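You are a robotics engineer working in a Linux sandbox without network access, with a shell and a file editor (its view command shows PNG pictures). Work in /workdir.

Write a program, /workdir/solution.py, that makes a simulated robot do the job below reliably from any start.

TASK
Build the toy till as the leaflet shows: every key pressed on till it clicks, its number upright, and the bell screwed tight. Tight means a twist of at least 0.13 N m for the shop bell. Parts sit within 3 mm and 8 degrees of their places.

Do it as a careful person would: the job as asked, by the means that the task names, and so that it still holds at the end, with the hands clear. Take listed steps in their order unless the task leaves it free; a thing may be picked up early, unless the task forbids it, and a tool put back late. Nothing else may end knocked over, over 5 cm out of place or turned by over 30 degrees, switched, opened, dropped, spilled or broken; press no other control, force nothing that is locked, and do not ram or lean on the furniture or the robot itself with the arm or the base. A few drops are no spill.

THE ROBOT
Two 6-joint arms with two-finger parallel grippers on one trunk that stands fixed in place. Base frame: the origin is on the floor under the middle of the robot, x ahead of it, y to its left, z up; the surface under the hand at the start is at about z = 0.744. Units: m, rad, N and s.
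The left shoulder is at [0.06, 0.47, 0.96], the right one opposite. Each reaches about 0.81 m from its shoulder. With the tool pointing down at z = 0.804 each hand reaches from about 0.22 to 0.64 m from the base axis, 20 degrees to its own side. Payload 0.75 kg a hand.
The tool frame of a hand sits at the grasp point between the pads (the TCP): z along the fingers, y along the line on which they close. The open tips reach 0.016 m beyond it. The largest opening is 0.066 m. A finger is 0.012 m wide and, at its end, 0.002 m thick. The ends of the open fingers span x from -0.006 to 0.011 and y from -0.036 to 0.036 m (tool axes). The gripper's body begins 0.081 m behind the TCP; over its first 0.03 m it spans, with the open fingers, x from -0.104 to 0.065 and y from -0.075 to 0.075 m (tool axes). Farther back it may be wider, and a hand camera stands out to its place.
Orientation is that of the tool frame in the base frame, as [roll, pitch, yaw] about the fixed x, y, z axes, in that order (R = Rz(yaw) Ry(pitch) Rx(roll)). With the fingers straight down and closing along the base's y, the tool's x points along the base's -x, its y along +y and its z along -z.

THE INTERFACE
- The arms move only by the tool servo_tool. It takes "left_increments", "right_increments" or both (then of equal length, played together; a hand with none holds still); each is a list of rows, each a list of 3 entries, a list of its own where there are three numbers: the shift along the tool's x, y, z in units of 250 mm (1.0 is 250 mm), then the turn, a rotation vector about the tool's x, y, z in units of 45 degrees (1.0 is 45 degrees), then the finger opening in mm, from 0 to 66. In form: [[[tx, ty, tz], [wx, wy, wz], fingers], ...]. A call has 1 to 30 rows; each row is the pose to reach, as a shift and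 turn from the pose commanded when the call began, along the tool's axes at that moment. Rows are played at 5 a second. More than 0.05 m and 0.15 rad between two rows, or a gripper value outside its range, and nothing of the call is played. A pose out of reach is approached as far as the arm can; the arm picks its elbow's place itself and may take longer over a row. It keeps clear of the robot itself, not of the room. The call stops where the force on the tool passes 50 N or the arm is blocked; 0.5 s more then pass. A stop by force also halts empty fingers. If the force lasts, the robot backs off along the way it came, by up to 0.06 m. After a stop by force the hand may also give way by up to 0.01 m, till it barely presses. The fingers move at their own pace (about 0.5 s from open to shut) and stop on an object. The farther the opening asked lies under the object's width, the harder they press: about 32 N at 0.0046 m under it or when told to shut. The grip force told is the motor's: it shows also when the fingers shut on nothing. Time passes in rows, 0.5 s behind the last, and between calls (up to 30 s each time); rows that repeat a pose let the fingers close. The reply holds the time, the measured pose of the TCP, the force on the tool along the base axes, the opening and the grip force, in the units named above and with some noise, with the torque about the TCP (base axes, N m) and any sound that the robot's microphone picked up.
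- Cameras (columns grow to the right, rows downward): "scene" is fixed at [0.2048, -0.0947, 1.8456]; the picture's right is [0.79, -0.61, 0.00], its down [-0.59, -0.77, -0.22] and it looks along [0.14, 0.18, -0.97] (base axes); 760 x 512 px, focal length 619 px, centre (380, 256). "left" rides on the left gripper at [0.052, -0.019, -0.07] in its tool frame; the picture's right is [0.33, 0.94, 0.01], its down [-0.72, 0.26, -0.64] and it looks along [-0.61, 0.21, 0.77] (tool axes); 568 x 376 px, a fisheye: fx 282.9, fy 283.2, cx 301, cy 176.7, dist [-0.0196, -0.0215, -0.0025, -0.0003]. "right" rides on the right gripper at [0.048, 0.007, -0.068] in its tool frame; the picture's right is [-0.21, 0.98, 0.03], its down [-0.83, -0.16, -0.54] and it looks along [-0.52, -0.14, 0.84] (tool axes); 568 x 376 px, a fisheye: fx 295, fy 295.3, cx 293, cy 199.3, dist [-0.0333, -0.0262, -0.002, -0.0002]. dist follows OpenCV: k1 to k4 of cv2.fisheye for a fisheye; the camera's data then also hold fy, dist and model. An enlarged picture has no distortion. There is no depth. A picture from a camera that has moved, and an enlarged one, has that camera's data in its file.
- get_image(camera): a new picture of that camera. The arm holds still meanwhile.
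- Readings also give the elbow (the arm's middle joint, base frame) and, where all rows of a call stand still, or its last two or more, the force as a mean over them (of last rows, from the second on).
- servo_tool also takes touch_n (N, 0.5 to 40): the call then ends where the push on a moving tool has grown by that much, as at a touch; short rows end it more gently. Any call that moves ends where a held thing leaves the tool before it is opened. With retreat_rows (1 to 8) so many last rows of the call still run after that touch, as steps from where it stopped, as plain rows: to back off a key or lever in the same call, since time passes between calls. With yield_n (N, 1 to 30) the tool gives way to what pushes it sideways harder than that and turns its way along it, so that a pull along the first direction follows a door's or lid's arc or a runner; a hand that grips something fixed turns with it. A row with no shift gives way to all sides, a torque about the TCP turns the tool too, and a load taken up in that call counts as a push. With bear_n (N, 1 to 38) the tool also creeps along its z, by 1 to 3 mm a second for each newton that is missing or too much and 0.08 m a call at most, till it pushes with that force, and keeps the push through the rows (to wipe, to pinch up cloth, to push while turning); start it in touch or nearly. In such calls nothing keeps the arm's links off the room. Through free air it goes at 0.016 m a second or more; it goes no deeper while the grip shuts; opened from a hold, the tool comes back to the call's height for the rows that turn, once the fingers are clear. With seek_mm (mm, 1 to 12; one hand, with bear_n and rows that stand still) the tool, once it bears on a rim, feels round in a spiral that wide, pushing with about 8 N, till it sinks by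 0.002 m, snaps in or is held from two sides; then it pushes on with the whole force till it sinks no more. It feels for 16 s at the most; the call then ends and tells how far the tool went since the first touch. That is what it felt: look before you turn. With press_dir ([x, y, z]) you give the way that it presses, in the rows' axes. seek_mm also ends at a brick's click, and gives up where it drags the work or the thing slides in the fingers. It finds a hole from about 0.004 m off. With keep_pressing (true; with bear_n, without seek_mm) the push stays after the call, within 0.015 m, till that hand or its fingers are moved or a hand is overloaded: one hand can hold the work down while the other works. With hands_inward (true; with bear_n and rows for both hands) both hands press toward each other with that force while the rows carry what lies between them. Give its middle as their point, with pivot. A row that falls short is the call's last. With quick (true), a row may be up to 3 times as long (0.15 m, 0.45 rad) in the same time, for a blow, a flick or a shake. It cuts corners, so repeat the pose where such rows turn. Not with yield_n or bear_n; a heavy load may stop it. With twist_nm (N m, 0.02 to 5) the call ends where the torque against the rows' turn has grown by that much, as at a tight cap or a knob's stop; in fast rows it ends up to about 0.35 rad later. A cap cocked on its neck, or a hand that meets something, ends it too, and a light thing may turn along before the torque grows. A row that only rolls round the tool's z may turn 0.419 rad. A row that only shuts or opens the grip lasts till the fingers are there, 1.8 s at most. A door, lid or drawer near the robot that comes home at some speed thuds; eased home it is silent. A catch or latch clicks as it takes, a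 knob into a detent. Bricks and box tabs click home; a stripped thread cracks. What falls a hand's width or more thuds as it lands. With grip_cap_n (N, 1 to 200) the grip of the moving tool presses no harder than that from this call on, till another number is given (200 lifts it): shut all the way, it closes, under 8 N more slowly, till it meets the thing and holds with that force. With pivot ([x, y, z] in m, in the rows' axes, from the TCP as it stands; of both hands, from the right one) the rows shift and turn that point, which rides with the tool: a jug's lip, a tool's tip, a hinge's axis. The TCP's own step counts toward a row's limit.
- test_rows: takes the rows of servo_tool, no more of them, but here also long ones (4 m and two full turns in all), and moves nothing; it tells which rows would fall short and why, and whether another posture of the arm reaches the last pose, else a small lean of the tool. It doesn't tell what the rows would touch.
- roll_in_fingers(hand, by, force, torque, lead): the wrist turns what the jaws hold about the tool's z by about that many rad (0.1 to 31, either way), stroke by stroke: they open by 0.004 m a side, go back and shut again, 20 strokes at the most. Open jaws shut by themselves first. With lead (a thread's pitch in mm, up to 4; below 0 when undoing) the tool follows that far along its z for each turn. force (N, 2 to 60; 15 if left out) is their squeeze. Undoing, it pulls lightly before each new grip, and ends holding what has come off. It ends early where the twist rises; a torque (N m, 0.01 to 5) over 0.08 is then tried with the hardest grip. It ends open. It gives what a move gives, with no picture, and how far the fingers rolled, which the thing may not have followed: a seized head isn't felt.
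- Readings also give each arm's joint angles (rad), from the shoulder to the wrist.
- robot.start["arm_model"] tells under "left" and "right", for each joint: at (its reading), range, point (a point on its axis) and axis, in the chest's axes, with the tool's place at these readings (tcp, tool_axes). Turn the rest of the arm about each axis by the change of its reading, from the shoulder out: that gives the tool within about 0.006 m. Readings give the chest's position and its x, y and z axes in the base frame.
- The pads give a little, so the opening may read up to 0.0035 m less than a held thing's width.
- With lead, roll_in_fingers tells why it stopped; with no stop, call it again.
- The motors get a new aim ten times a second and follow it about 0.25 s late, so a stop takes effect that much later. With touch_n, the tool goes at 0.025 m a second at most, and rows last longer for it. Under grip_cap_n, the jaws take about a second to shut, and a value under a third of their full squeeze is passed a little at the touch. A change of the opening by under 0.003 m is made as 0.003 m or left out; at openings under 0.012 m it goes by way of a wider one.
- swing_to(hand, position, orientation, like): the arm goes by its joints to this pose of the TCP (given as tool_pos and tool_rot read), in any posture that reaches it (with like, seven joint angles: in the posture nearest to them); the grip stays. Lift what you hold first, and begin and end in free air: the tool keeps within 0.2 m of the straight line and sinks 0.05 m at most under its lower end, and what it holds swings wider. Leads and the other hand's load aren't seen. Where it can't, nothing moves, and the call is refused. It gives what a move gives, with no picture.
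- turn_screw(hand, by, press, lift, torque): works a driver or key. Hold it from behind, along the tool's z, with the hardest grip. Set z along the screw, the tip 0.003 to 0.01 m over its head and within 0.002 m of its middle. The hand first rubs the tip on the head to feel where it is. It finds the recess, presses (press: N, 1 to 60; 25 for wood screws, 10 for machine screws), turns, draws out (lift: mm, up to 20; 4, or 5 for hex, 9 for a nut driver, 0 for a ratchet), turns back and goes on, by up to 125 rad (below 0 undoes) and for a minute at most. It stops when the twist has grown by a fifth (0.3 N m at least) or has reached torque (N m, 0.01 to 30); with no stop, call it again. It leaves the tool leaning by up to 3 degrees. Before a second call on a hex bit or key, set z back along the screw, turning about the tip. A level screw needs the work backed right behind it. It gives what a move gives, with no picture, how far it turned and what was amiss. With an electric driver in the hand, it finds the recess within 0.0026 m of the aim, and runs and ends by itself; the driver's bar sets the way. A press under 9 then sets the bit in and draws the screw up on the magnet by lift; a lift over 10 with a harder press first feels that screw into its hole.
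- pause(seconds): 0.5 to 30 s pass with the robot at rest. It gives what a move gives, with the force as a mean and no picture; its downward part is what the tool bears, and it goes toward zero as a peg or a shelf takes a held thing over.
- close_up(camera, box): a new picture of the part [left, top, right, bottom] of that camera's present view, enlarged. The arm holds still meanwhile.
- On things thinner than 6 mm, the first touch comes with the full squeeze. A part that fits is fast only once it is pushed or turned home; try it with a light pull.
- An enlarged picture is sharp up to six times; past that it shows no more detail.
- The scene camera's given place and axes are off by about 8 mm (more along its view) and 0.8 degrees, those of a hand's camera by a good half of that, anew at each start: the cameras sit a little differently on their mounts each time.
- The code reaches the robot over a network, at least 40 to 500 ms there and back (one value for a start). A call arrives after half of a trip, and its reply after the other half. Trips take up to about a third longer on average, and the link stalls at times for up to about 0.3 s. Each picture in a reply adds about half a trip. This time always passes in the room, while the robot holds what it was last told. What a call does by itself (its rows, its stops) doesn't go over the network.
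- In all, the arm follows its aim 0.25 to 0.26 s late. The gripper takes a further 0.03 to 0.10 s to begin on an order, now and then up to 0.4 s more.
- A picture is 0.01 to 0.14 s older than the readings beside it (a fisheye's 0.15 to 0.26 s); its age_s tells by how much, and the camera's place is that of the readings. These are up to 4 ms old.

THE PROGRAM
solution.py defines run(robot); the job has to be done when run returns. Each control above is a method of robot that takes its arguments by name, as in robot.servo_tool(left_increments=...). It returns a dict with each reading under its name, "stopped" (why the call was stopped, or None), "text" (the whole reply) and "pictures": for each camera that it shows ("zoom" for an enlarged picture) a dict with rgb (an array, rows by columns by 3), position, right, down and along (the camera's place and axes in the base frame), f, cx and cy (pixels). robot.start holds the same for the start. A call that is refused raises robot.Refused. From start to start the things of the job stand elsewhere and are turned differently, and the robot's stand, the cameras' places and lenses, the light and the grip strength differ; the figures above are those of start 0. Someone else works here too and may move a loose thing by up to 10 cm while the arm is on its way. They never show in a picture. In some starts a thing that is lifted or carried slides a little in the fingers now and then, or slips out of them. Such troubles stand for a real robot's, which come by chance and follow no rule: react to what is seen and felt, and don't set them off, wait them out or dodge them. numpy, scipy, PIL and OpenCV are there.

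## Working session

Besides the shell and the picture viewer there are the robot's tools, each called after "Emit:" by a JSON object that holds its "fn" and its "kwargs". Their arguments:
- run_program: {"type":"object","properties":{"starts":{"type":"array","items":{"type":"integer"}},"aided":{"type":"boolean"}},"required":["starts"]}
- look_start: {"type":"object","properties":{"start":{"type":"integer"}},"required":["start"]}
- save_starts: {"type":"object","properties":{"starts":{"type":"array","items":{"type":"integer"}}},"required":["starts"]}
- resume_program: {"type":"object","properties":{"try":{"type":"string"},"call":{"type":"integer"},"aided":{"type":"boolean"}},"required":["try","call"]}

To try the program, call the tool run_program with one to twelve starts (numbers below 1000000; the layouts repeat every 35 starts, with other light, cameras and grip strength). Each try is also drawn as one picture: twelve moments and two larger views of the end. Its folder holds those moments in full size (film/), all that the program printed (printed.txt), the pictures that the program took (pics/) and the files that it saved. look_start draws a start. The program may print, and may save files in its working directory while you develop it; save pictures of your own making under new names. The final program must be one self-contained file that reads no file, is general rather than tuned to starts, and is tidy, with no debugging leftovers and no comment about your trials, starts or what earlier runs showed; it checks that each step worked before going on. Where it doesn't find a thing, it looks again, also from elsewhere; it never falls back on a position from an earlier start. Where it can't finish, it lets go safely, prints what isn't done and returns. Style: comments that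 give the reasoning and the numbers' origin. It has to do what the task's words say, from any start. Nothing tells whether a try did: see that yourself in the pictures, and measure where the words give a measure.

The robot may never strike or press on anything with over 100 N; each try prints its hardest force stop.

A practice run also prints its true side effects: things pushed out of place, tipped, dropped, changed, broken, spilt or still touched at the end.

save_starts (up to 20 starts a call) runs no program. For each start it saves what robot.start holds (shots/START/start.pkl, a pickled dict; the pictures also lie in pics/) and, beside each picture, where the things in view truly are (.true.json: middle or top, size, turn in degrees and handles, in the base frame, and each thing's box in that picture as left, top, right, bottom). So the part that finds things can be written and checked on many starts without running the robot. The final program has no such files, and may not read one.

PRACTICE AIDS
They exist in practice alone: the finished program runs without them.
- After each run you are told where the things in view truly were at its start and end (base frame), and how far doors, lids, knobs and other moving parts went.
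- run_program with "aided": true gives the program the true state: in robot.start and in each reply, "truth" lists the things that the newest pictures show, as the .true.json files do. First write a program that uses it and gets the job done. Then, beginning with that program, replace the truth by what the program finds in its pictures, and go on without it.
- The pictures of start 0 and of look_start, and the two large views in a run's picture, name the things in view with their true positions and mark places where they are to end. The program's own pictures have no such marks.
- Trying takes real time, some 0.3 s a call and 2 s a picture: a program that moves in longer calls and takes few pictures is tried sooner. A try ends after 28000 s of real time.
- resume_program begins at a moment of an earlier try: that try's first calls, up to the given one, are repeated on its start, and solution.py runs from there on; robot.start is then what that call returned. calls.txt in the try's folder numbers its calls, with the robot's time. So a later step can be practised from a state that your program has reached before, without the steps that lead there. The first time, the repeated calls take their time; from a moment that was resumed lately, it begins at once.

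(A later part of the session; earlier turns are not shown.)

```bash
cd /workdir && wc -l src/*.py dev/*.py && cat src/a_head.py src/b_models.py src/b_parts.py
```

```text
    91 src/a_head.py
    98 src/b_models.py
   123 src/b_parts.py
   185 src/c_vision.py
   107 src/d_kin.py
   209 src/e_arm.py
   271 src/f_find.py
   282 src/g_cell.py
   167 src/h_plan.py
   248 src/i_hand.py
   274 src/j_build.py
    37 dev/ba.py
    83 dev/base0.py
    40 dev/cal.py
    57 dev/common.py
    63 dev/devtail.py
    20 dev/digest.py
    40 dev/fit_fing.py
    36 dev/fit_parts.py
    32 dev/fit_till.py
     7 dev/forces.py
    13 dev/joints.py
    26 dev/kin0.py
     9 dev/ld.py
    10 dev/mont.py
    14 dev/ortho.py
    17 dev/show.py
    13 dev/sub.py
    31 dev/t_find.py
  2603 total
"""Builds the toy till as its leaflet shows."""
import itertools

import cv2
import numpy as np
from scipy.spatial import ConvexHull
from scipy.spatial.transform import Rotation

cv2.setNumThreads(1)
MM, DEG = 1e-3, np.pi / 180
HANDS = ("left", "right")


class Trouble(Exception):
    """A step did not work; the text says what was seen."""


# ---------------------------------------------------------------- geometry

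def pose(p=(0, 0, 0), R=np.eye(3)):
    T = np.eye(4)
    T[:3, :3], T[:3, 3] = R, p
    return T


def inv(T):
    return pose(-T[:3, :3].T @ T[:3, 3], T[:3, :3].T)


def apply(T, points):
    return np.asarray(points) @ T[:3, :3].T + T[:3, 3]


def turn(vector):
    return cv2.Rodrigues(np.asarray(vector, float))[0]


def turn_of(R):
    return Rotation.from_matrix(R[:3, :3]).as_rotvec()


def Rx(a):
    return turn([a, 0, 0])


def Ry(a):
    return turn([0, a, 0])


def Rz(a):
    return turn([0, 0, a])


def yaw_of(T):
    return np.arctan2(T[1, 0] - T[0, 1], T[0, 0] + T[1, 1])


def wrap(angle, period=2 * np.pi):
    return (angle + period / 2) % period - period / 2


def norm(v):
    return np.linalg.norm(v, axis=-1)


def unit(v):
    return np.asarray(v) / norm(v)[..., None]


def shifted(T, by):
    return pose(T[:3, 3] + by, T[:3, :3])


def raised(T, dz):
    return shifted(T, [0, 0, dz])


def levelled(T, z):
    """T stood upright at the height z."""
    return pose([*T[:2, 3], z], Rz(yaw_of(T)))


def nudge(T, step):
    """T moved by a shift and a turn (six numbers) in its own axes."""
    return T @ pose(step[:3], turn(step[3:]))


def step_to(A, B):
    """The six numbers that nudge A onto B."""
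    D = inv(A) @ B
    return np.r_[D[:3, 3], turn_of(D)]


# ---------------------------------------------------------------- the kit's shapes

# What tells a colour from its surroundings: weights on the step in log red, green and blue
# across its outline, and a weight on the step's size for colours that may be lighter or darker.
LOOKS = {
    "red": (2, -2, 0, 0), "cream": (-2, 2, 0, 0), "dark": (-2.5, 0, 0, 0), "shade": (-2, -2, 0, 0),
    "blue": (-2, 0, 2, 0), "yellow": (0, 2, -2, 0), "green": (-2.5, 2.5, 0, 0), "wood": (3, 0, -3, 0),
    "brown": (0, 0, 0, 3), "grey": (0, 0, 0, 4),
}


class Solid:
    """A convex piece of a shape, from points in mm. Without a look it only hides or is in the way."""

    def __init__(self, look, *rings, edges=True):
        self.look, self.edges, self.points = look, edges, np.vstack(rings) * MM
        self.planes = np.unique(ConvexHull(self.points).equations.round(7), axis=0)
        self.middle = (self.points.min(0) + self.points.max(0)) / 2
        self.radius = norm(self.points - self.middle).max()

    def resized(self, scale):
        return Solid(self.look, self.points * scale / MM, edges=self.edges)

    def moved(self, T, edges=True):
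        return Solid(self.look, apply(T, self.points) / MM, edges=self.edges and edges)


def ring(width, depth, z, radius=0.0, x=0.0, y=0.0):
    """A level rectangle with rounded corners."""
    arc = np.linspace(0, np.pi / 2, 4 if radius else 1)
    return np.array([(x + sx * (width / 2 + radius * (np.cos(a) - 1)), y + sy * (depth / 2 + radius * (np.sin(a) - 1)), z)
                     for sx in (1, -1) for sy in (1, -1) for a in arc])


def circle(radius, at, axis=2, middle=(0, 0, 0), count=32):
    a = np.arange(count) * 2 * np.pi / count
    return np.roll(np.c_[radius * np.cos(a), radius * np.sin(a), np.full(count, at)], axis + 1, 1) + middle


def block(look, width, depth, low, high, radius=0.0, x=0.0, y=0.0, edges=True, bevel=0.0):
    top = ring(width - 2 * bevel, depth - 2 * bevel, high, max(radius - bevel, 0), x, y)
    return Solid(look, ring(width, depth, low, radius, x, y), ring(width, depth, high - bevel, radius, x, y), top, edges=edges)


def lathed(look, profile, axis=2, middle=(0, 0, 0), edges=True):
    """A round solid from (radius, place along the axis) pairs."""
    count = 32 if max(profile)[0] > 10 else 16
    return Solid(look, *[circle(radius, at, axis, middle, count) for radius, at in profile], edges=edges)


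def edge_points(solids, spacing=8 * MM):
    """Points along the edges of solids, for telling what they would touch."""
    ends = np.vstack([s.points[ConvexHull(s.points).simplices[:, [0, 1, 1, 2, 2, 0]].reshape(-1, 2)] for s in solids])
    points = np.vstack([s.points for s in solids] + [np.linspace(a, b, 2 + int(norm(b - a) / spacing)) for a, b in ends])
    return points[np.unique(np.rint(points / spacing), axis=0, return_index=True)[1]]


# Sizes are in mm at the kit's middle size; all parts grow or shrink by one factor, found at the start.
# They are the parts' own, measured from camera pictures. The till's frame: x to the right,
# y to the back, z up from the middle of its underside. A part in its place has the same axes.
DECK, STEM_TOP, SLOT_TOP, SOCKET_TOP, STUD_TOP, FORK_TOP, SILL = 50.0, 58.1, 61.45, 63.5, 71.0, 77.6, 6.0
KEY_ROWS = ("789", "456", "1230")                    # the leaflet's view from above, back row first
STEMS = {name: ((-84, -48, -12, 26)[column], 13.9 - 36 * row)
         for row, names in enumerate(KEY_ROWS) for column, name in enumerate(names)}
STEMS["total"] = (26, -4.1)
SLOTS = {"brown": (-64.1, 26), "silver": (-34.1, 30), "gold": (-4.1, 34)}     # y, and the coin's diameter
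SOCKET, STUD, FORKS = (-48, 59.9), (10, 57.9), (78, 51.9)


def till_solids():
    solids = [Solid("red", ring(217, 161, 0, 1), ring(220, 164, 2.8, 2), ring(220, 164, 48.1, 2), ring(216.6, 160.6, 49.8, 1)),
              block("cream", 146.5, 110.6, 49.8, DECK, 5.3, -29, -22)]
    solids += [block("dark", 8.75, 35.65 if name == "total" else 8.75, DECK, STEM_TOP, 0, *at) for name, at in STEMS.items()]
    solids += [block("dark", size + 0.7, 5.63, SLOT_TOP, SLOT_TOP + 0.02, 0, 80, y) for y, size in SLOTS.values()]
    solids += [block("red", 4, 27, 49.8, FORK_TOP, 0, FORKS[0] + dx, FORKS[1], False) for dx in (-20, 20)]
    return solids + [block("red", 44, 84, 49.8, SLOT_TOP, 3, 80, -34, False),
                     block("red", 26, 26, 49.8, SOCKET_TOP, 3, *SOCKET, False), block(None, 9, 9, 49.8, STUD_TOP, 3, *STUD)]


def finger(side):
    """One finger at zero opening, in the tool's frame: the tapered end, whose outline is fitted, and its root."""
    flip = np.array([1, side, 1])
    tip = np.array([(x, y, 16.3) for x in (-1.7, 8.3) for y in (0, 1.7)]) * flip
    waist = np.array([(-13.8, 3.3, -18), (17, 3.3, -18), (-13, 17, -18), (15, 17.1, -18)]) * flip
    return [Solid("dark", tip, waist),
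            Solid("dark", waist, ring(58, 21, -42, 0, 0, 15) * flip, ring(58, 20, -58, 0, 0, 16) * flip,
                  ring(40, 19, -77, 0, 0, 16.5) * flip, edges=False)]


TILL = till_solids()
FINGERS = {side: finger(side) for side in (1, -1)}
FINGERTIP = np.array([3.3, 0, 16.3]) * MM            # midway between the ends of the fingers
GRIPPER = [block(None, 44, 152, -101, -77), block(None, 64, 64, -220, -85, 0, -6),          # rail, motors
           Solid(None, ring(16, 46, -94, 0, -96), ring(80, 46, -118, 0, -76), ring(50, 46, -140, 0, -62))]
FINGER_POINTS = np.vstack([FINGERS[1][0].points, edge_points(FINGERS[1][:1], 6 * MM), edge_points(FINGERS[1][1:], 14 * MM)])
GRIPPER_POINTS, CAMERA_POINTS = edge_points(GRIPPER, 20 * MM), edge_points([block(None, 30, 30, -26, 8, 6, 4)], 12 * MM)


# The printed signs as pen strokes: x,y in mm on the key's top, strokes parted by semicolons.
STROKES = {
    "0": "0,5 2,4 3,1 3,-1 2,-4 0,-5 -2,-4 -3,-1 -3,1 -2,4 0,5; -4,-7.3 4,-7.3",
    "1": "-2,3 0,5 0,-5; -2,-5 2,-5",
    "2": "-3,3 -2,5 1,5 3,3 2,0 -2,-3 -3,-5 3,-5",
    "3": "-3,3 -1,5 1,5 3,3 2,1 0,0 2,-1 3,-3 1,-5 -1,-5 -3,-3",
    "4": "2,-5 2,5 1,5 -3.5,-2.7 3.5,-2.7",
    "5": "2.5,5 -2,5 -3,0 0,1 2,0 3,-2 2,-4.5 0,-5 -3,-4",
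    "6": "3,4 1,5 -1,5 -3,1 -3,-2 -1,-5 1,-5 3,-2 2,1 -1,1 -3,-1; -4,-7.3 4,-7.3",
    "7": "-3,5 3,5 0,-1 -1,-5",
    "8": "0,0 2,1 3,3 1,5 -1,5 -3,3 -2,1 2,-1 3,-3 1,-5 -1,-5 -3,-3 -2,-1 0,0; -4,-7.3 4,-7.3",
    "9": "-3,-4 -1,-5 1,-5 3,-1 3,2 1,5 -1,5 -3,2 -2,-1 1,-1 3,1; -4,-7.3 4,-7.3",
    "total": "-4.5,2.6 4.5,2.6; -4.5,-2.6 4.5,-2.6",
}
X, Y, Z = np.eye(3)


def sign_image(name):
    """The sign at 2 px a mm, 18 mm square."""
    image = np.zeros((144, 144), np.float32)
    for stroke in STROKES[name].split(";"):
        points = np.array([pair.split(",") for pair in stroke.split()], float)
        cv2.polylines(image, [np.int32(points * 8 + 72)], False, 1, 10 if points[0, 1] < -7 else 16)
    return cv2.GaussianBlur(cv2.resize(image, (36, 36), interpolation=cv2.INTER_AREA), (0, 0), 0.8)


SIGNS = {name: sign_image(name) for name in STROKES}


def turns(axis, count, flip=None):
    """Equal turns about an axis; with flip, each also after a half turn about that other axis."""
    flips = [np.eye(3)] if flip is None else [np.eye(3), turn(flip * np.pi)]
    return np.array([pose(R=turn(axis * 2 * np.pi * k / count) @ F) for F in flips for k in range(count)])


class Part:
    """One piece of the kit: its shape, how it is held, where it belongs, and where it is.

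    grips: (point, closing axis, width, how far the fingertips pass the point), in mm;
    twins: turns that leave it as good as it was; lookalikes: turns that leave its outline as it was;
    rests: the ways it can lie, as (turn, the yaw after which that repeats), the usual one first.
    """

    def __init__(self, name, colour, scale, solids, place, grips, rests, twins=turns(Z, 1), lookalikes=turns(Z, 1)):
        self.name, self.colour, self.scale = name, colour, scale
        self.solids = [solid.resized(scale) for solid in solids]
        self.points = np.vstack([solid.points for solid in self.solids])
        self.points = self.points[ConvexHull(self.points).vertices]
        self.middle = (self.points.min(0) + self.points.max(0)) / 2
        self.radius = norm(self.points - self.middle).max()
        self.place = pose(np.array(place) * MM * scale)
        self.twins, self.lookalikes = twins, lookalikes
        # A grasp is the tool's pose in the part's frame: each grip from every side, but no two that twins make alike.
        self.grasps, self.widths = np.zeros((0, 4, 4)), []
        for (point, axis, width, beyond), way, angle in itertools.product(grips, (1, -1), np.arange(0, 360, 7.5)):
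            R = turn(axis * angle * DEG) @ np.c_[np.cross(way * axis, -Z if axis[2] == 0 else Y), way * axis, -Z if axis[2] == 0 else Y]
            tip = FINGERTIP * [name != "bell", 1, 1]             # the bell has to turn on the wrist's own axis
            grasp = pose((point + R[:, 2] * beyond) * MM * scale - R @ tip, R)
            if not np.any(np.abs((twins @ grasp)[:, None] - self.grasps).max((2, 3)) < 1e-6):
                self.grasps, self.widths = np.r_[self.grasps, [grasp]], np.r_[self.widths, width * MM * scale]
        self.rests = [(pose([0, 0, -(self.points @ R[2]).min()], R), period * DEG) for R, period in rests]
        self.done = self.clicked = False
        self.lose()

    def lose(self):
        """pose: where it is; score: how good that sighting was; on: the rack or the till, if it rides on one."""
        self.pose, self.score, self.on = None, 0.0, None

    def __str__(self):
        return f"key {self.name}" if self.name in STEMS else f"{self.name} coin" if self.name in SLOTS else self.name


def kit(scale):
    """The till, the rack in which the coins come, and then the pieces in the leaflet's order."""
    level, on_side, on_end = np.eye(3), Rx(90 * DEG), Ry(90 * DEG)
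    parts = [Part("till", "red", scale, TILL, (0, 0, 0),
                  [((*STEMS[name], 55), axis, 8.75, 3) for name, axis in (("total", X), ("9", X), ("9", Y), ("6", X), ("6", Y))],
                  [(level, 360)]),
             Part("rack", "wood", scale, [block("wood", 151.3, 41.4, 0, 13, 3, bevel=0.5)], (0, 0, 0), [], [(level, 180)])]

    shape = [block("yellow", 150, 112, 3, 34, 5.5), block("yellow", 150, 112, 2, 3, 1.5), block(None, 146, 108, 0, 2),
             lathed("blue", ((6.4, -56), (9.1, -72.5), (6.6, -77.5)), 1, (0, 0, 18))]
    shape += [block("shade", 45.5, 103.2, 34, 34.02, 0, x) for x in (-48.85, 0, 48.85)]
    grips = [((x, y, 20), X, 3, 4) for x in (-24.4, 24.4) for y in (-28, 0, 28)]
    grips += [((x, y, 22), Y, 4, 3) for x, y in ((-49, -54), (49, -54), (0, 54))]
    parts.append(Part("drawer", "yellow", scale, shape, (0, -24, SILL), grips, [(level, 360)]))

    dome = [(17 * np.cos(a), 5.5 + 9.3 * np.sin(a)) for a in np.linspace(0, 1.4, 6)]
    shape = [lathed("grey", ((17, -7), (17, 5.5))), lathed("grey", dome, edges=False),
             lathed("grey", ((2.5, 14.5), (3.1, 20), (2, 21.4)), edges=False)]
    parts.append(Part("bell", "chrome", scale, shape, (*STUD, 65.4), [((0, 0, 0), Y, 34, 3.5)], [(level, 1)], turns(Z, 24)))

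    for name in [*"".join(KEY_ROWS), "total"]:
        colour = "green" if name == "total" else "blue" if name in "789" else "yellow" if name in "456" else "grey"
        shape = [block(colour, 21, 57 if name == "total" else 21, -7.5, 7.5, 3, bevel=1)]
        common = name, colour, scale, shape, (*STEMS[name], DECK + 7.5)
        if name == "total":
            parts.append(Part(*common, [((0, 0, 0), X, 21, 3.5), ((0, 0, 0), Y, 57, 3.5)], [(level, 180), (on_end, 180)],
                              turns(Z, 2), turns(Z, 2, X)))
        else:
            parts.append(Part(*common, [((0, 0, 0), axis, 21, 3.5) for axis in (X, Y)], [(level, 90), (on_side, 180)],
                              lookalikes=turns(Z, 4, X)))

    for name, colour in (("brown", "brown"), ("silver", "grey"), ("gold", "brown")):
        y, r = SLOTS[name][0], SLOTS[name][1] / 2
        shape = [lathed(colour, ((r - 0.7, -2.5), (r, -1.8), (r, 1.8), (r - 0.7, 2.5)), 1)]
        parts.append(Part(name, colour, scale, shape, (80, y, DECK + r), [((0, 0, 0), Y, 5, -2.5), ((0, 0, 0), X, 2 * r, -2.5)],
                          [(on_side, 1), (level, 180)], turns(Y, 48, Z)))

    shape = [lathed("grey", ((15.8, -16), (15.8, 16)), 0), lathed("blue", ((3, -28), (3.9, -27), (3.9, 27), (3, 28)), 0)]
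    parts.append(Part("roll", "grey", scale, shape, (*FORKS, 70.6), [((0, 0, 0), Y, 31.6, 7)], [(level, 180)], turns(X, 2, Z)))

    shape = [Solid("grey", ring(19, 19, -21.4, 1), ring(22, 22, -19.9, 1.8), ring(22, 22, 17.3, 1.8), ring(19, 19, 18.8, 1)),
             block("grey", 14, 14, -33, -21.4), block("grey", 14, 14, 18.8, 33, bevel=2)]
    parts.append(Part("post", "grey", scale, shape, (*SOCKET, SOCKET_TOP + 21.4), [((0, 0, 3), Y, 22, 6)],
                      [(level, 90), (on_side, 360)], turns(Z, 4)))

    shape = [block("blue", 84, 24, -20, 20, 3, bevel=1.5)]
    parts.append(Part("display", "blue", scale, shape, (*SOCKET, SOCKET_TOP + 60.2), [((0, 0, 0), Y, 24, 3), ((0, 0, 0), Z, 40, 3)],
                      [(level, 180), (on_side, 180), (on_end, 180)], lookalikes=turns(Z, 2, X)))
    return {part.name: part for part in parts}
```

```bash
cd /workdir && cat src/c_vision.py src/d_kin.py
```

```text
# ---------------------------------------------------------------- fitting shapes to pictures

class Picture:
    """An enlarged (so undistorted) picture, with the best estimate of its camera's pose."""

    def __init__(self, data, camera_pose, fingers=()):
        self.rgb, self.pose, self.fingers = data["rgb"], camera_pose, list(fingers)
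        self.f, self.centre = data["f"], np.array([data["cx"], data["cy"]]) - 0.5
        self.size = np.array(self.rgb.shape[1::-1])
        # In logarithms, light and colour cast drop out of the step across an edge.
        self.log = np.log(cv2.GaussianBlur(self.rgb.astype(np.float32), (0, 0), 0.7) + 12)
        self.blurs = {}

    def blurred(self, sigma):
        if sigma not in self.blurs:
            self.blurs[sigma] = cv2.GaussianBlur(self.log, (0, 0), sigma)
        return self.blurs[sigma]

    def forget(self):
        """Drops the image and keeps its geometry."""
        self.rgb = self.log = self.blurs = None

    def pixels(self, points):
        """Pixels of points given in the camera's frame."""
        return points[..., :2] / np.maximum(points[..., 2:], MM) * self.f + self.centre

    def rays(self, pixels):
        flat = (pixels - self.centre) / self.f
        return np.concatenate([flat, np.ones_like(flat[..., :1])], -1)

    def inside(self, pixels, margin=0):
        return np.all((pixels >= margin) & (pixels <= self.size - 1 - margin), -1)


def sample(image, pixels):
    flat = pixels.reshape(pixels.shape[0], -1, 2).astype(np.float32)
    out = cv2.remap(image, flat, None, cv2.INTER_LINEAR, borderMode=cv2.BORDER_REPLICATE)
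    return out.reshape(pixels.shape[:-1] + image.shape[2:])


def first_hits(rays, bodies):
    """Depth and number of the first solid on each camera ray; bodies are (solids, pose)."""
    depth, which, count = np.full(len(rays), np.inf), np.full(len(rays), -1), 0
    for solids, T in bodies:
        origin, ways = inv(T)[:3, 3], rays @ T[:3, :3]
        along = unit(ways)
        for solid in solids:
            to = solid.middle - origin
            near = np.flatnonzero(to @ to - (along @ to) ** 2 < solid.radius ** 2)
            if len(near):
                rate = ways[near] @ solid.planes[:, :3].T + 1e-15
                t = -(solid.planes[:, :3] @ origin + solid.planes[:, 3]) / rate
                enter, leave = np.where(rate < 0, t, 0).max(1), np.where(rate > 0, t, np.inf).min(1)
                hit = (enter < leave) & (enter < depth[near])
                depth[near[hit]], which[near[hit]] = enter[hit], count
            count += 1
    return depth, which


def outline(pic, body, others, spacing):
    """Points on the visible outlines of a body's solids: model points, picture normals, owners."""
    solids, T = body
    points, normals, owners = [np.zeros((0, 3))], [np.zeros((0, 2))], [np.zeros(0, int)]
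    for k, solid in enumerate(solids):
        corners = apply(T, solid.points)
        if solid.look is None or corners[:, 2].min() < 5 * MM:
            continue
        px = pic.pixels(corners)
        a = cv2.convexHull(px.astype(np.float32), returnPoints=False)[:, 0]
        b = np.roll(a, -1)
        length = norm(px[b] - px[a]) + 1e-9
        ends = np.cumsum(length)
        at = np.arange(spacing / 2, min(ends[-1], 4000 * spacing), spacing)
        side = np.searchsorted(ends, at)
        a, b, share = a[side], b[side], 1 - (ends[side] - at) / length[side]
        share = share * corners[a, 2] / (share * corners[a, 2] + (1 - share) * corners[b, 2])
        points.append(solid.points[a] + share[:, None] * (solid.points[b] - solid.points[a]))
        normals.append((px[b] - px[a])[:, ::-1] * [1, -1] / length[side, None])
        owners.append(np.full(len(at), k))
    points, normals, owners = np.vstack(points), np.vstack(normals), np.concatenate(owners)
    keep = pic.inside(pic.pixels(apply(T, points)), 4)
    points, normals, owners = points[keep], normals[keep], owners[keep]
    seen = apply(T, points)
    px, n = pic.pixels(seen), len(points)
    bodies = [body] + list(others)
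    depth, which = first_hits(pic.rays(np.vstack([px - 1.5 * normals, px + 3 * normals])), bodies)
    looks = np.array([s.look or "" for b in bodies for s in b[0]] + ["behind"])
    # An edge counts where its own colour lies inside, and outside another one that is no nearer.
    keep = (looks[which[:n]] == looks[owners]) & (looks[which[n:]] != looks[owners])
    keep &= depth[n:] > seen[:, 2] * (1 - 12 / pic.f) - MM
    keep &= np.array([s.edges for s in solids])[owners]
    return points[keep], normals[keep], owners[keep]


def edge_strength(step, weights):
    """How well colour steps (inside less outside) suit each point's look; 1 is a clear edge."""
    shape = (len(weights),) + (1,) * (step.ndim - 2)
    signed = np.sum(step * weights[:, :3].reshape(*shape, 3), -1)
    return signed + weights[:, 3].reshape(shape) * norm(step)


def best_shift(pic, px, normals, weights, reach):
    """The shift of the whole outline, up to reach pixels, that puts it on the clearest edges."""
    some = slice(None, None, max(1, len(px) // 160))
    px, normals, weights = px[some], normals[some], weights[some]
    grain = max(reach / 14, 1.5)
    log = pic.blurred(0.75 * 1.5 ** round(np.log(grain / 1.5) / np.log(1.5)))
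    line = np.arange(-round(reach / grain), round(reach / grain) + 1) * grain
    shifts = np.stack(np.meshgrid(line, line), -1).reshape(-1, 2)
    at, side = px[:, None] + shifts, grain * normals[:, None]
    strength = edge_strength(sample(log, at - side) - sample(log, at + side), weights)
    score = np.mean(np.clip(strength, -0.5, 1.5) * pic.inside(at), 0)
    score *= 1 - 0.15 * (norm(shifts) / reach) ** 2
    return shifts[score.argmax()], grain, score.max()


def edge_peaks(pic, px, normals, weights, reach):
    """Offsets and strengths of the edges met along each normal, within reach pixels."""
    line = np.arange(-reach - 3, reach + 4)
    at = px[:, None] + line[:, None] * normals[:, None]
    along = normals[:, None, ::-1] * [-1, 1]
    profile = sum(sample(pic.log, at + k * along) for k in (-1.5, 0, 1.5)) / 3
    step = (profile[:, :-4] + profile[:, 1:-3] - profile[:, 3:-1] - profile[:, 4:]) / 2
    strength = edge_strength(step, weights)
    a, b, c = strength[:, :-2], strength[:, 1:-1], strength[:, 2:]
    peak = (b >= a) & (b > c) & (b > 0.35) & pic.inside(at[:, 3:-3], 2)
    offsets = line[3:-3] + np.clip(0.5 * (a - c) / np.minimum(a - 2 * b + c, -1e-9), -0.5, 0.5)
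    return offsets, np.where(peak, np.minimum(b, 1.5), 0)


class Fit:
    """A shape's pose in the camera's frame, the share of its outline found, and how sure the pose is."""

    def __init__(self, T, share=0.0, information=np.zeros((6, 6)), found=None):
        self.T, self.share, self.information, self.found = T, share, information, found


def belief(spread, axes=np.eye(3)):
    """A prior from standard deviations of shift and turn in a frame in which the shape has these axes."""
    both = np.kron(np.eye(2), axes[:3, :3])
    return both.T @ np.diag(1 / np.square(spread)) @ both


def fit_shape(pic, solids, guess, prior, reach, others=(), slack=0.25 * MM):
    """Moves the guessed pose till the shape's outlines lie on the picture's edges.

    prior: how sure the guess is (inverse covariance of shift and turn in the shape's axes);
    reach: how far off the guess may be, across the view; others: bodies that may hide it.
    """
    T = guess
    points, normals, owners = outline(pic, (solids, T), others, 7)
    if len(points) < 12:
        return Fit(guess)
    looks = np.array([LOOKS.get(s.look, (0, 0, 0, 0)) for s in solids])
    seen = apply(T, points)
    per_m = pic.f / np.median(seen[:, 2])
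    fine = max(slack * per_m, 0.7)
    shift, grain, _ = best_shift(pic, pic.pixels(seen), normals, looks[owners], reach * per_m)
    T = shifted(T, np.r_[shift / per_m, 0])
    wide = max(2.5 * grain, 4 * fine)
    for widths in ([wide, wide, wide * 0.7], np.geomspace(wide * 0.6, 1.5 * fine, 4), [1.5 * fine, fine, fine]):
        points, normals, owners = outline(pic, (solids, T), others, 6)
        if len(points) < 12:
            return Fit(guess)
        start = pic.pixels(apply(T, points))
        offsets, strengths = edge_peaks(pic, start, normals, looks[owners], int(2.5 * widths[0]) + 1)
        rows = np.arange(len(points))
        for width in widths:
            seen = apply(T, points)
            misses = offsets - np.sum((pic.pixels(seen) - start) * normals, 1)[:, None]
            merit = strengths * np.exp(-0.5 * (misses / (1.5 * width)) ** 2)
            best = merit.argmax(1)
            miss, weight = misses[rows, best], np.minimum(merit[rows, best], 1)
            slope = np.c_[normals, -np.sum(normals * seen[:, :2], 1) / seen[:, 2]] * pic.f / seen[:, 2:]
            slope = slope @ T[:3, :3]
            J = np.c_[slope, np.cross(points, slope)]
            # Neighbouring points err alike, so about four of them count as one reading.
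            Jw = J * (weight / (4 * width * fine))[:, None]
            information = Jw.T @ J
            T = nudge(T, np.linalg.solve(information + prior, Jw.T @ miss + prior @ step_to(T, guess)))
    good = (strengths[rows, best] > 0) & (np.abs(miss) < 2 * fine)
    found = points, normals, owners, start + offsets[rows, best, None] * normals, good
    return Fit(T, good.mean(), information, found)


# ---------------------------------------------------------------- kinematics and calibration

MOVING = [0, 1, 3, 4, 5, 6]          # the third of the seven joint readings is a fixed dummy
AXIS = [2, 1, 1, 2, 1, 2]            # each joint's axis in its own link's frame
# Well inside the joints' ranges, and clear of the straight wrist, where the posture may flip.
LOW = np.array([-2.0, -1.2, 0.25, -1.9, 0.30, -2.9])
HIGH = np.array([2.0, 1.19, 2.75, 1.9, 2.10, 2.9])


class Chain:
    """One arm's kinematics, from the robot's own model, with the errors found by calibration."""

    def __init__(self, start, hand):
        model = start["arm_model"][hand]
        shoulder, elbow, wrist = (np.array(model["point"][i]) for i in (1, 3, 5))
        self.shoulder = shoulder + start["chest position"]
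        self.sign = np.where(np.array(AXIS) == 2, np.sign(model["axis"][0][2]), 1)
        self.upper, self.fore, self.hand = norm(elbow - shoulder), norm(wrist - elbow), norm(model["tcp"] - wrist)
        self.crank = np.arctan2(np.cross(model["axis"][1], [0, 0, 1]) @ (elbow - shoulder), (elbow - shoulder)[2]) - model["at"][1]
        self.lens = {k: v for k, v in start["pictures"][hand].items() if k != "rgb"}
        self.frame_size = start["pictures"][hand]["rgb"].shape[1::-1]
        self.told_mount = self.mount = inv(told_pose(start, hand)) @ told_camera(self.lens)
        self.offsets = np.zeros(6)

    def links(self, q):
        steps = [self.shoulder, (0, 0, 0), self.upper * np.array([np.sin(self.crank), 0, np.cos(self.crank)]),
                 (0, 0, self.fore), (0, 0, 0), (0, 0, self.hand)]
        joints = [pose(p, turn(np.eye(3)[axis] * a)) for p, axis, a in zip(steps, AXIS, q)]
        return list(itertools.accumulate(joints, np.matmul))

    def fk(self, q):
        return self.links(q)[-1]

    def jacobian(self, q, point=None):
        links = self.links(q)
        axes = np.array([T[:3, axis] for T, axis in zip(links, AXIS)])
        places = np.array([T[:3, 3] for T in links])
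        return np.vstack([np.cross(axes, (places[-1] if point is None else point) - places).T, axes.T])

    def ik_many(self, poses, spare=0.0):
        """Elbow-up joint angles for an array of tool poses, and which of them are within reach."""
        w = poses[:, :3, 3] - self.hand * poses[:, :3, 2] - self.shoulder
        a, b, d = self.upper, self.fore, norm(w)
        q0 = np.arctan2(w[:, 1], w[:, 0])
        q1 = (np.arctan2(norm(w[:, :2]), w[:, 2]) - self.crank
              - np.arccos(np.clip((a * a + d * d - b * b) / (2 * a * d), -1, 1)))
        q2 = np.pi + self.crank - np.arccos(np.clip((a * a + b * b - d * d) / (2 * a * b), -1, 1))
        # The rows of the tool's rotation, taken back through the waist's turn and the forearm's pitch.
        c0, s0, c, s = (f(angle)[:, None] for angle in (q0, q1 + q2) for f in (np.cos, np.sin))
        x, y, z = poses[:, :3, :3].transpose(1, 0, 2)
        x, y = c0 * x + s0 * y, c0 * y - s0 * x
        x, z = c * x - s * z, s * x + c * z
        q = np.c_[q0, q1, q2, np.arctan2(y[:, 2], x[:, 2]), np.arccos(np.clip(z[:, 2], -1, 1)), np.arctan2(z[:, 1], -z[:, 0])]
        return q, (d < a + b - 6 * MM - spare) & np.all((q > LOW + 5 * spare) & (q < HIGH - 5 * spare), 1)

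    def ik(self, T, spare=0.0):
        q, ok = self.ik_many(T[None], spare)
        return q[0] if ok[0] else None


def told_pose(reply, hand):
    return pose(reply[hand + "_tool_pos"], Rotation.from_euler("xyz", reply[hand + "_tool_rot"]).as_matrix())


def told_camera(data):
    return pose(data["position"], Rotation.from_matrix(np.c_[data["right"], data["down"], data["along"]]).as_matrix())


def calibrate(chains, sightings, finger_views, till):
    """Finds the joint offsets, the cameras' mounts, the kit's scale and the till's pose.

    sightings: (hand, joint readings, Fit of the till at scale 1); finger_views: hand -> Fit of the tool.
    """
    def whitener(fit, shift, angle):
        covariance = np.linalg.inv(fit.information + np.eye(6)) + np.diag([shift ** 2] * 3 + [angle ** 2] * 3)
        return np.linalg.inv(np.linalg.cholesky(covariance))

    # Play in the gears adds about 0.6 mm and 2.5 mrad that no constant offset explains.
    seen = [(hand, q, fit.T, whitener(fit, 0.6 * MM, 0.0025)) for hand, q, fit in sightings]
    fingers = [(hand, fit.T, whitener(fit, 0.2 * MM, 0.004)) for hand, fit in finger_views.items()]
    spread = np.r_[np.tile([0.05] * 6 + [0.006] * 3 + [0.007] * 3, 2), 0.1, 0.1, 0.015, 0.3, 0.06]

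    def unpack(x):
        arms = {hand: (x[12 * k:12 * k + 6], nudge(chains[hand].told_mount, x[12 * k + 6:12 * k + 12]))
                for k, hand in enumerate(HANDS)}
        return arms, nudge(till, np.r_[x[24:27], 0, 0, x[27]]), 1 + x[28]

    def misses(x):
        arms, T, scale = unpack(x)
        out = [x / spread]
        for hand, q, view, white in seen:
            camera = chains[hand].fk(q + arms[hand][0]) @ arms[hand][1]
            out.append(white @ step_to(T, camera @ pose(view[:3, 3] * scale, view[:3, :3])))
        out += [white @ step_to(np.eye(4), arms[hand][1] @ view) for hand, view, white in fingers]
        return np.concatenate(out)

    x = np.zeros(len(spread))
    for _ in range(4):
        r = misses(x)
        J = np.array([(misses(x + d) - r) / 1e-6 for d in np.eye(len(x)) * 1e-6]).T
        x -= np.linalg.lstsq(J, r)[0]
    arms, T, scale = unpack(x)
    for hand in HANDS:
        chains[hand].offsets, chains[hand].mount = arms[hand]
    return T, scale, np.sqrt(np.mean(misses(x) ** 2))
```

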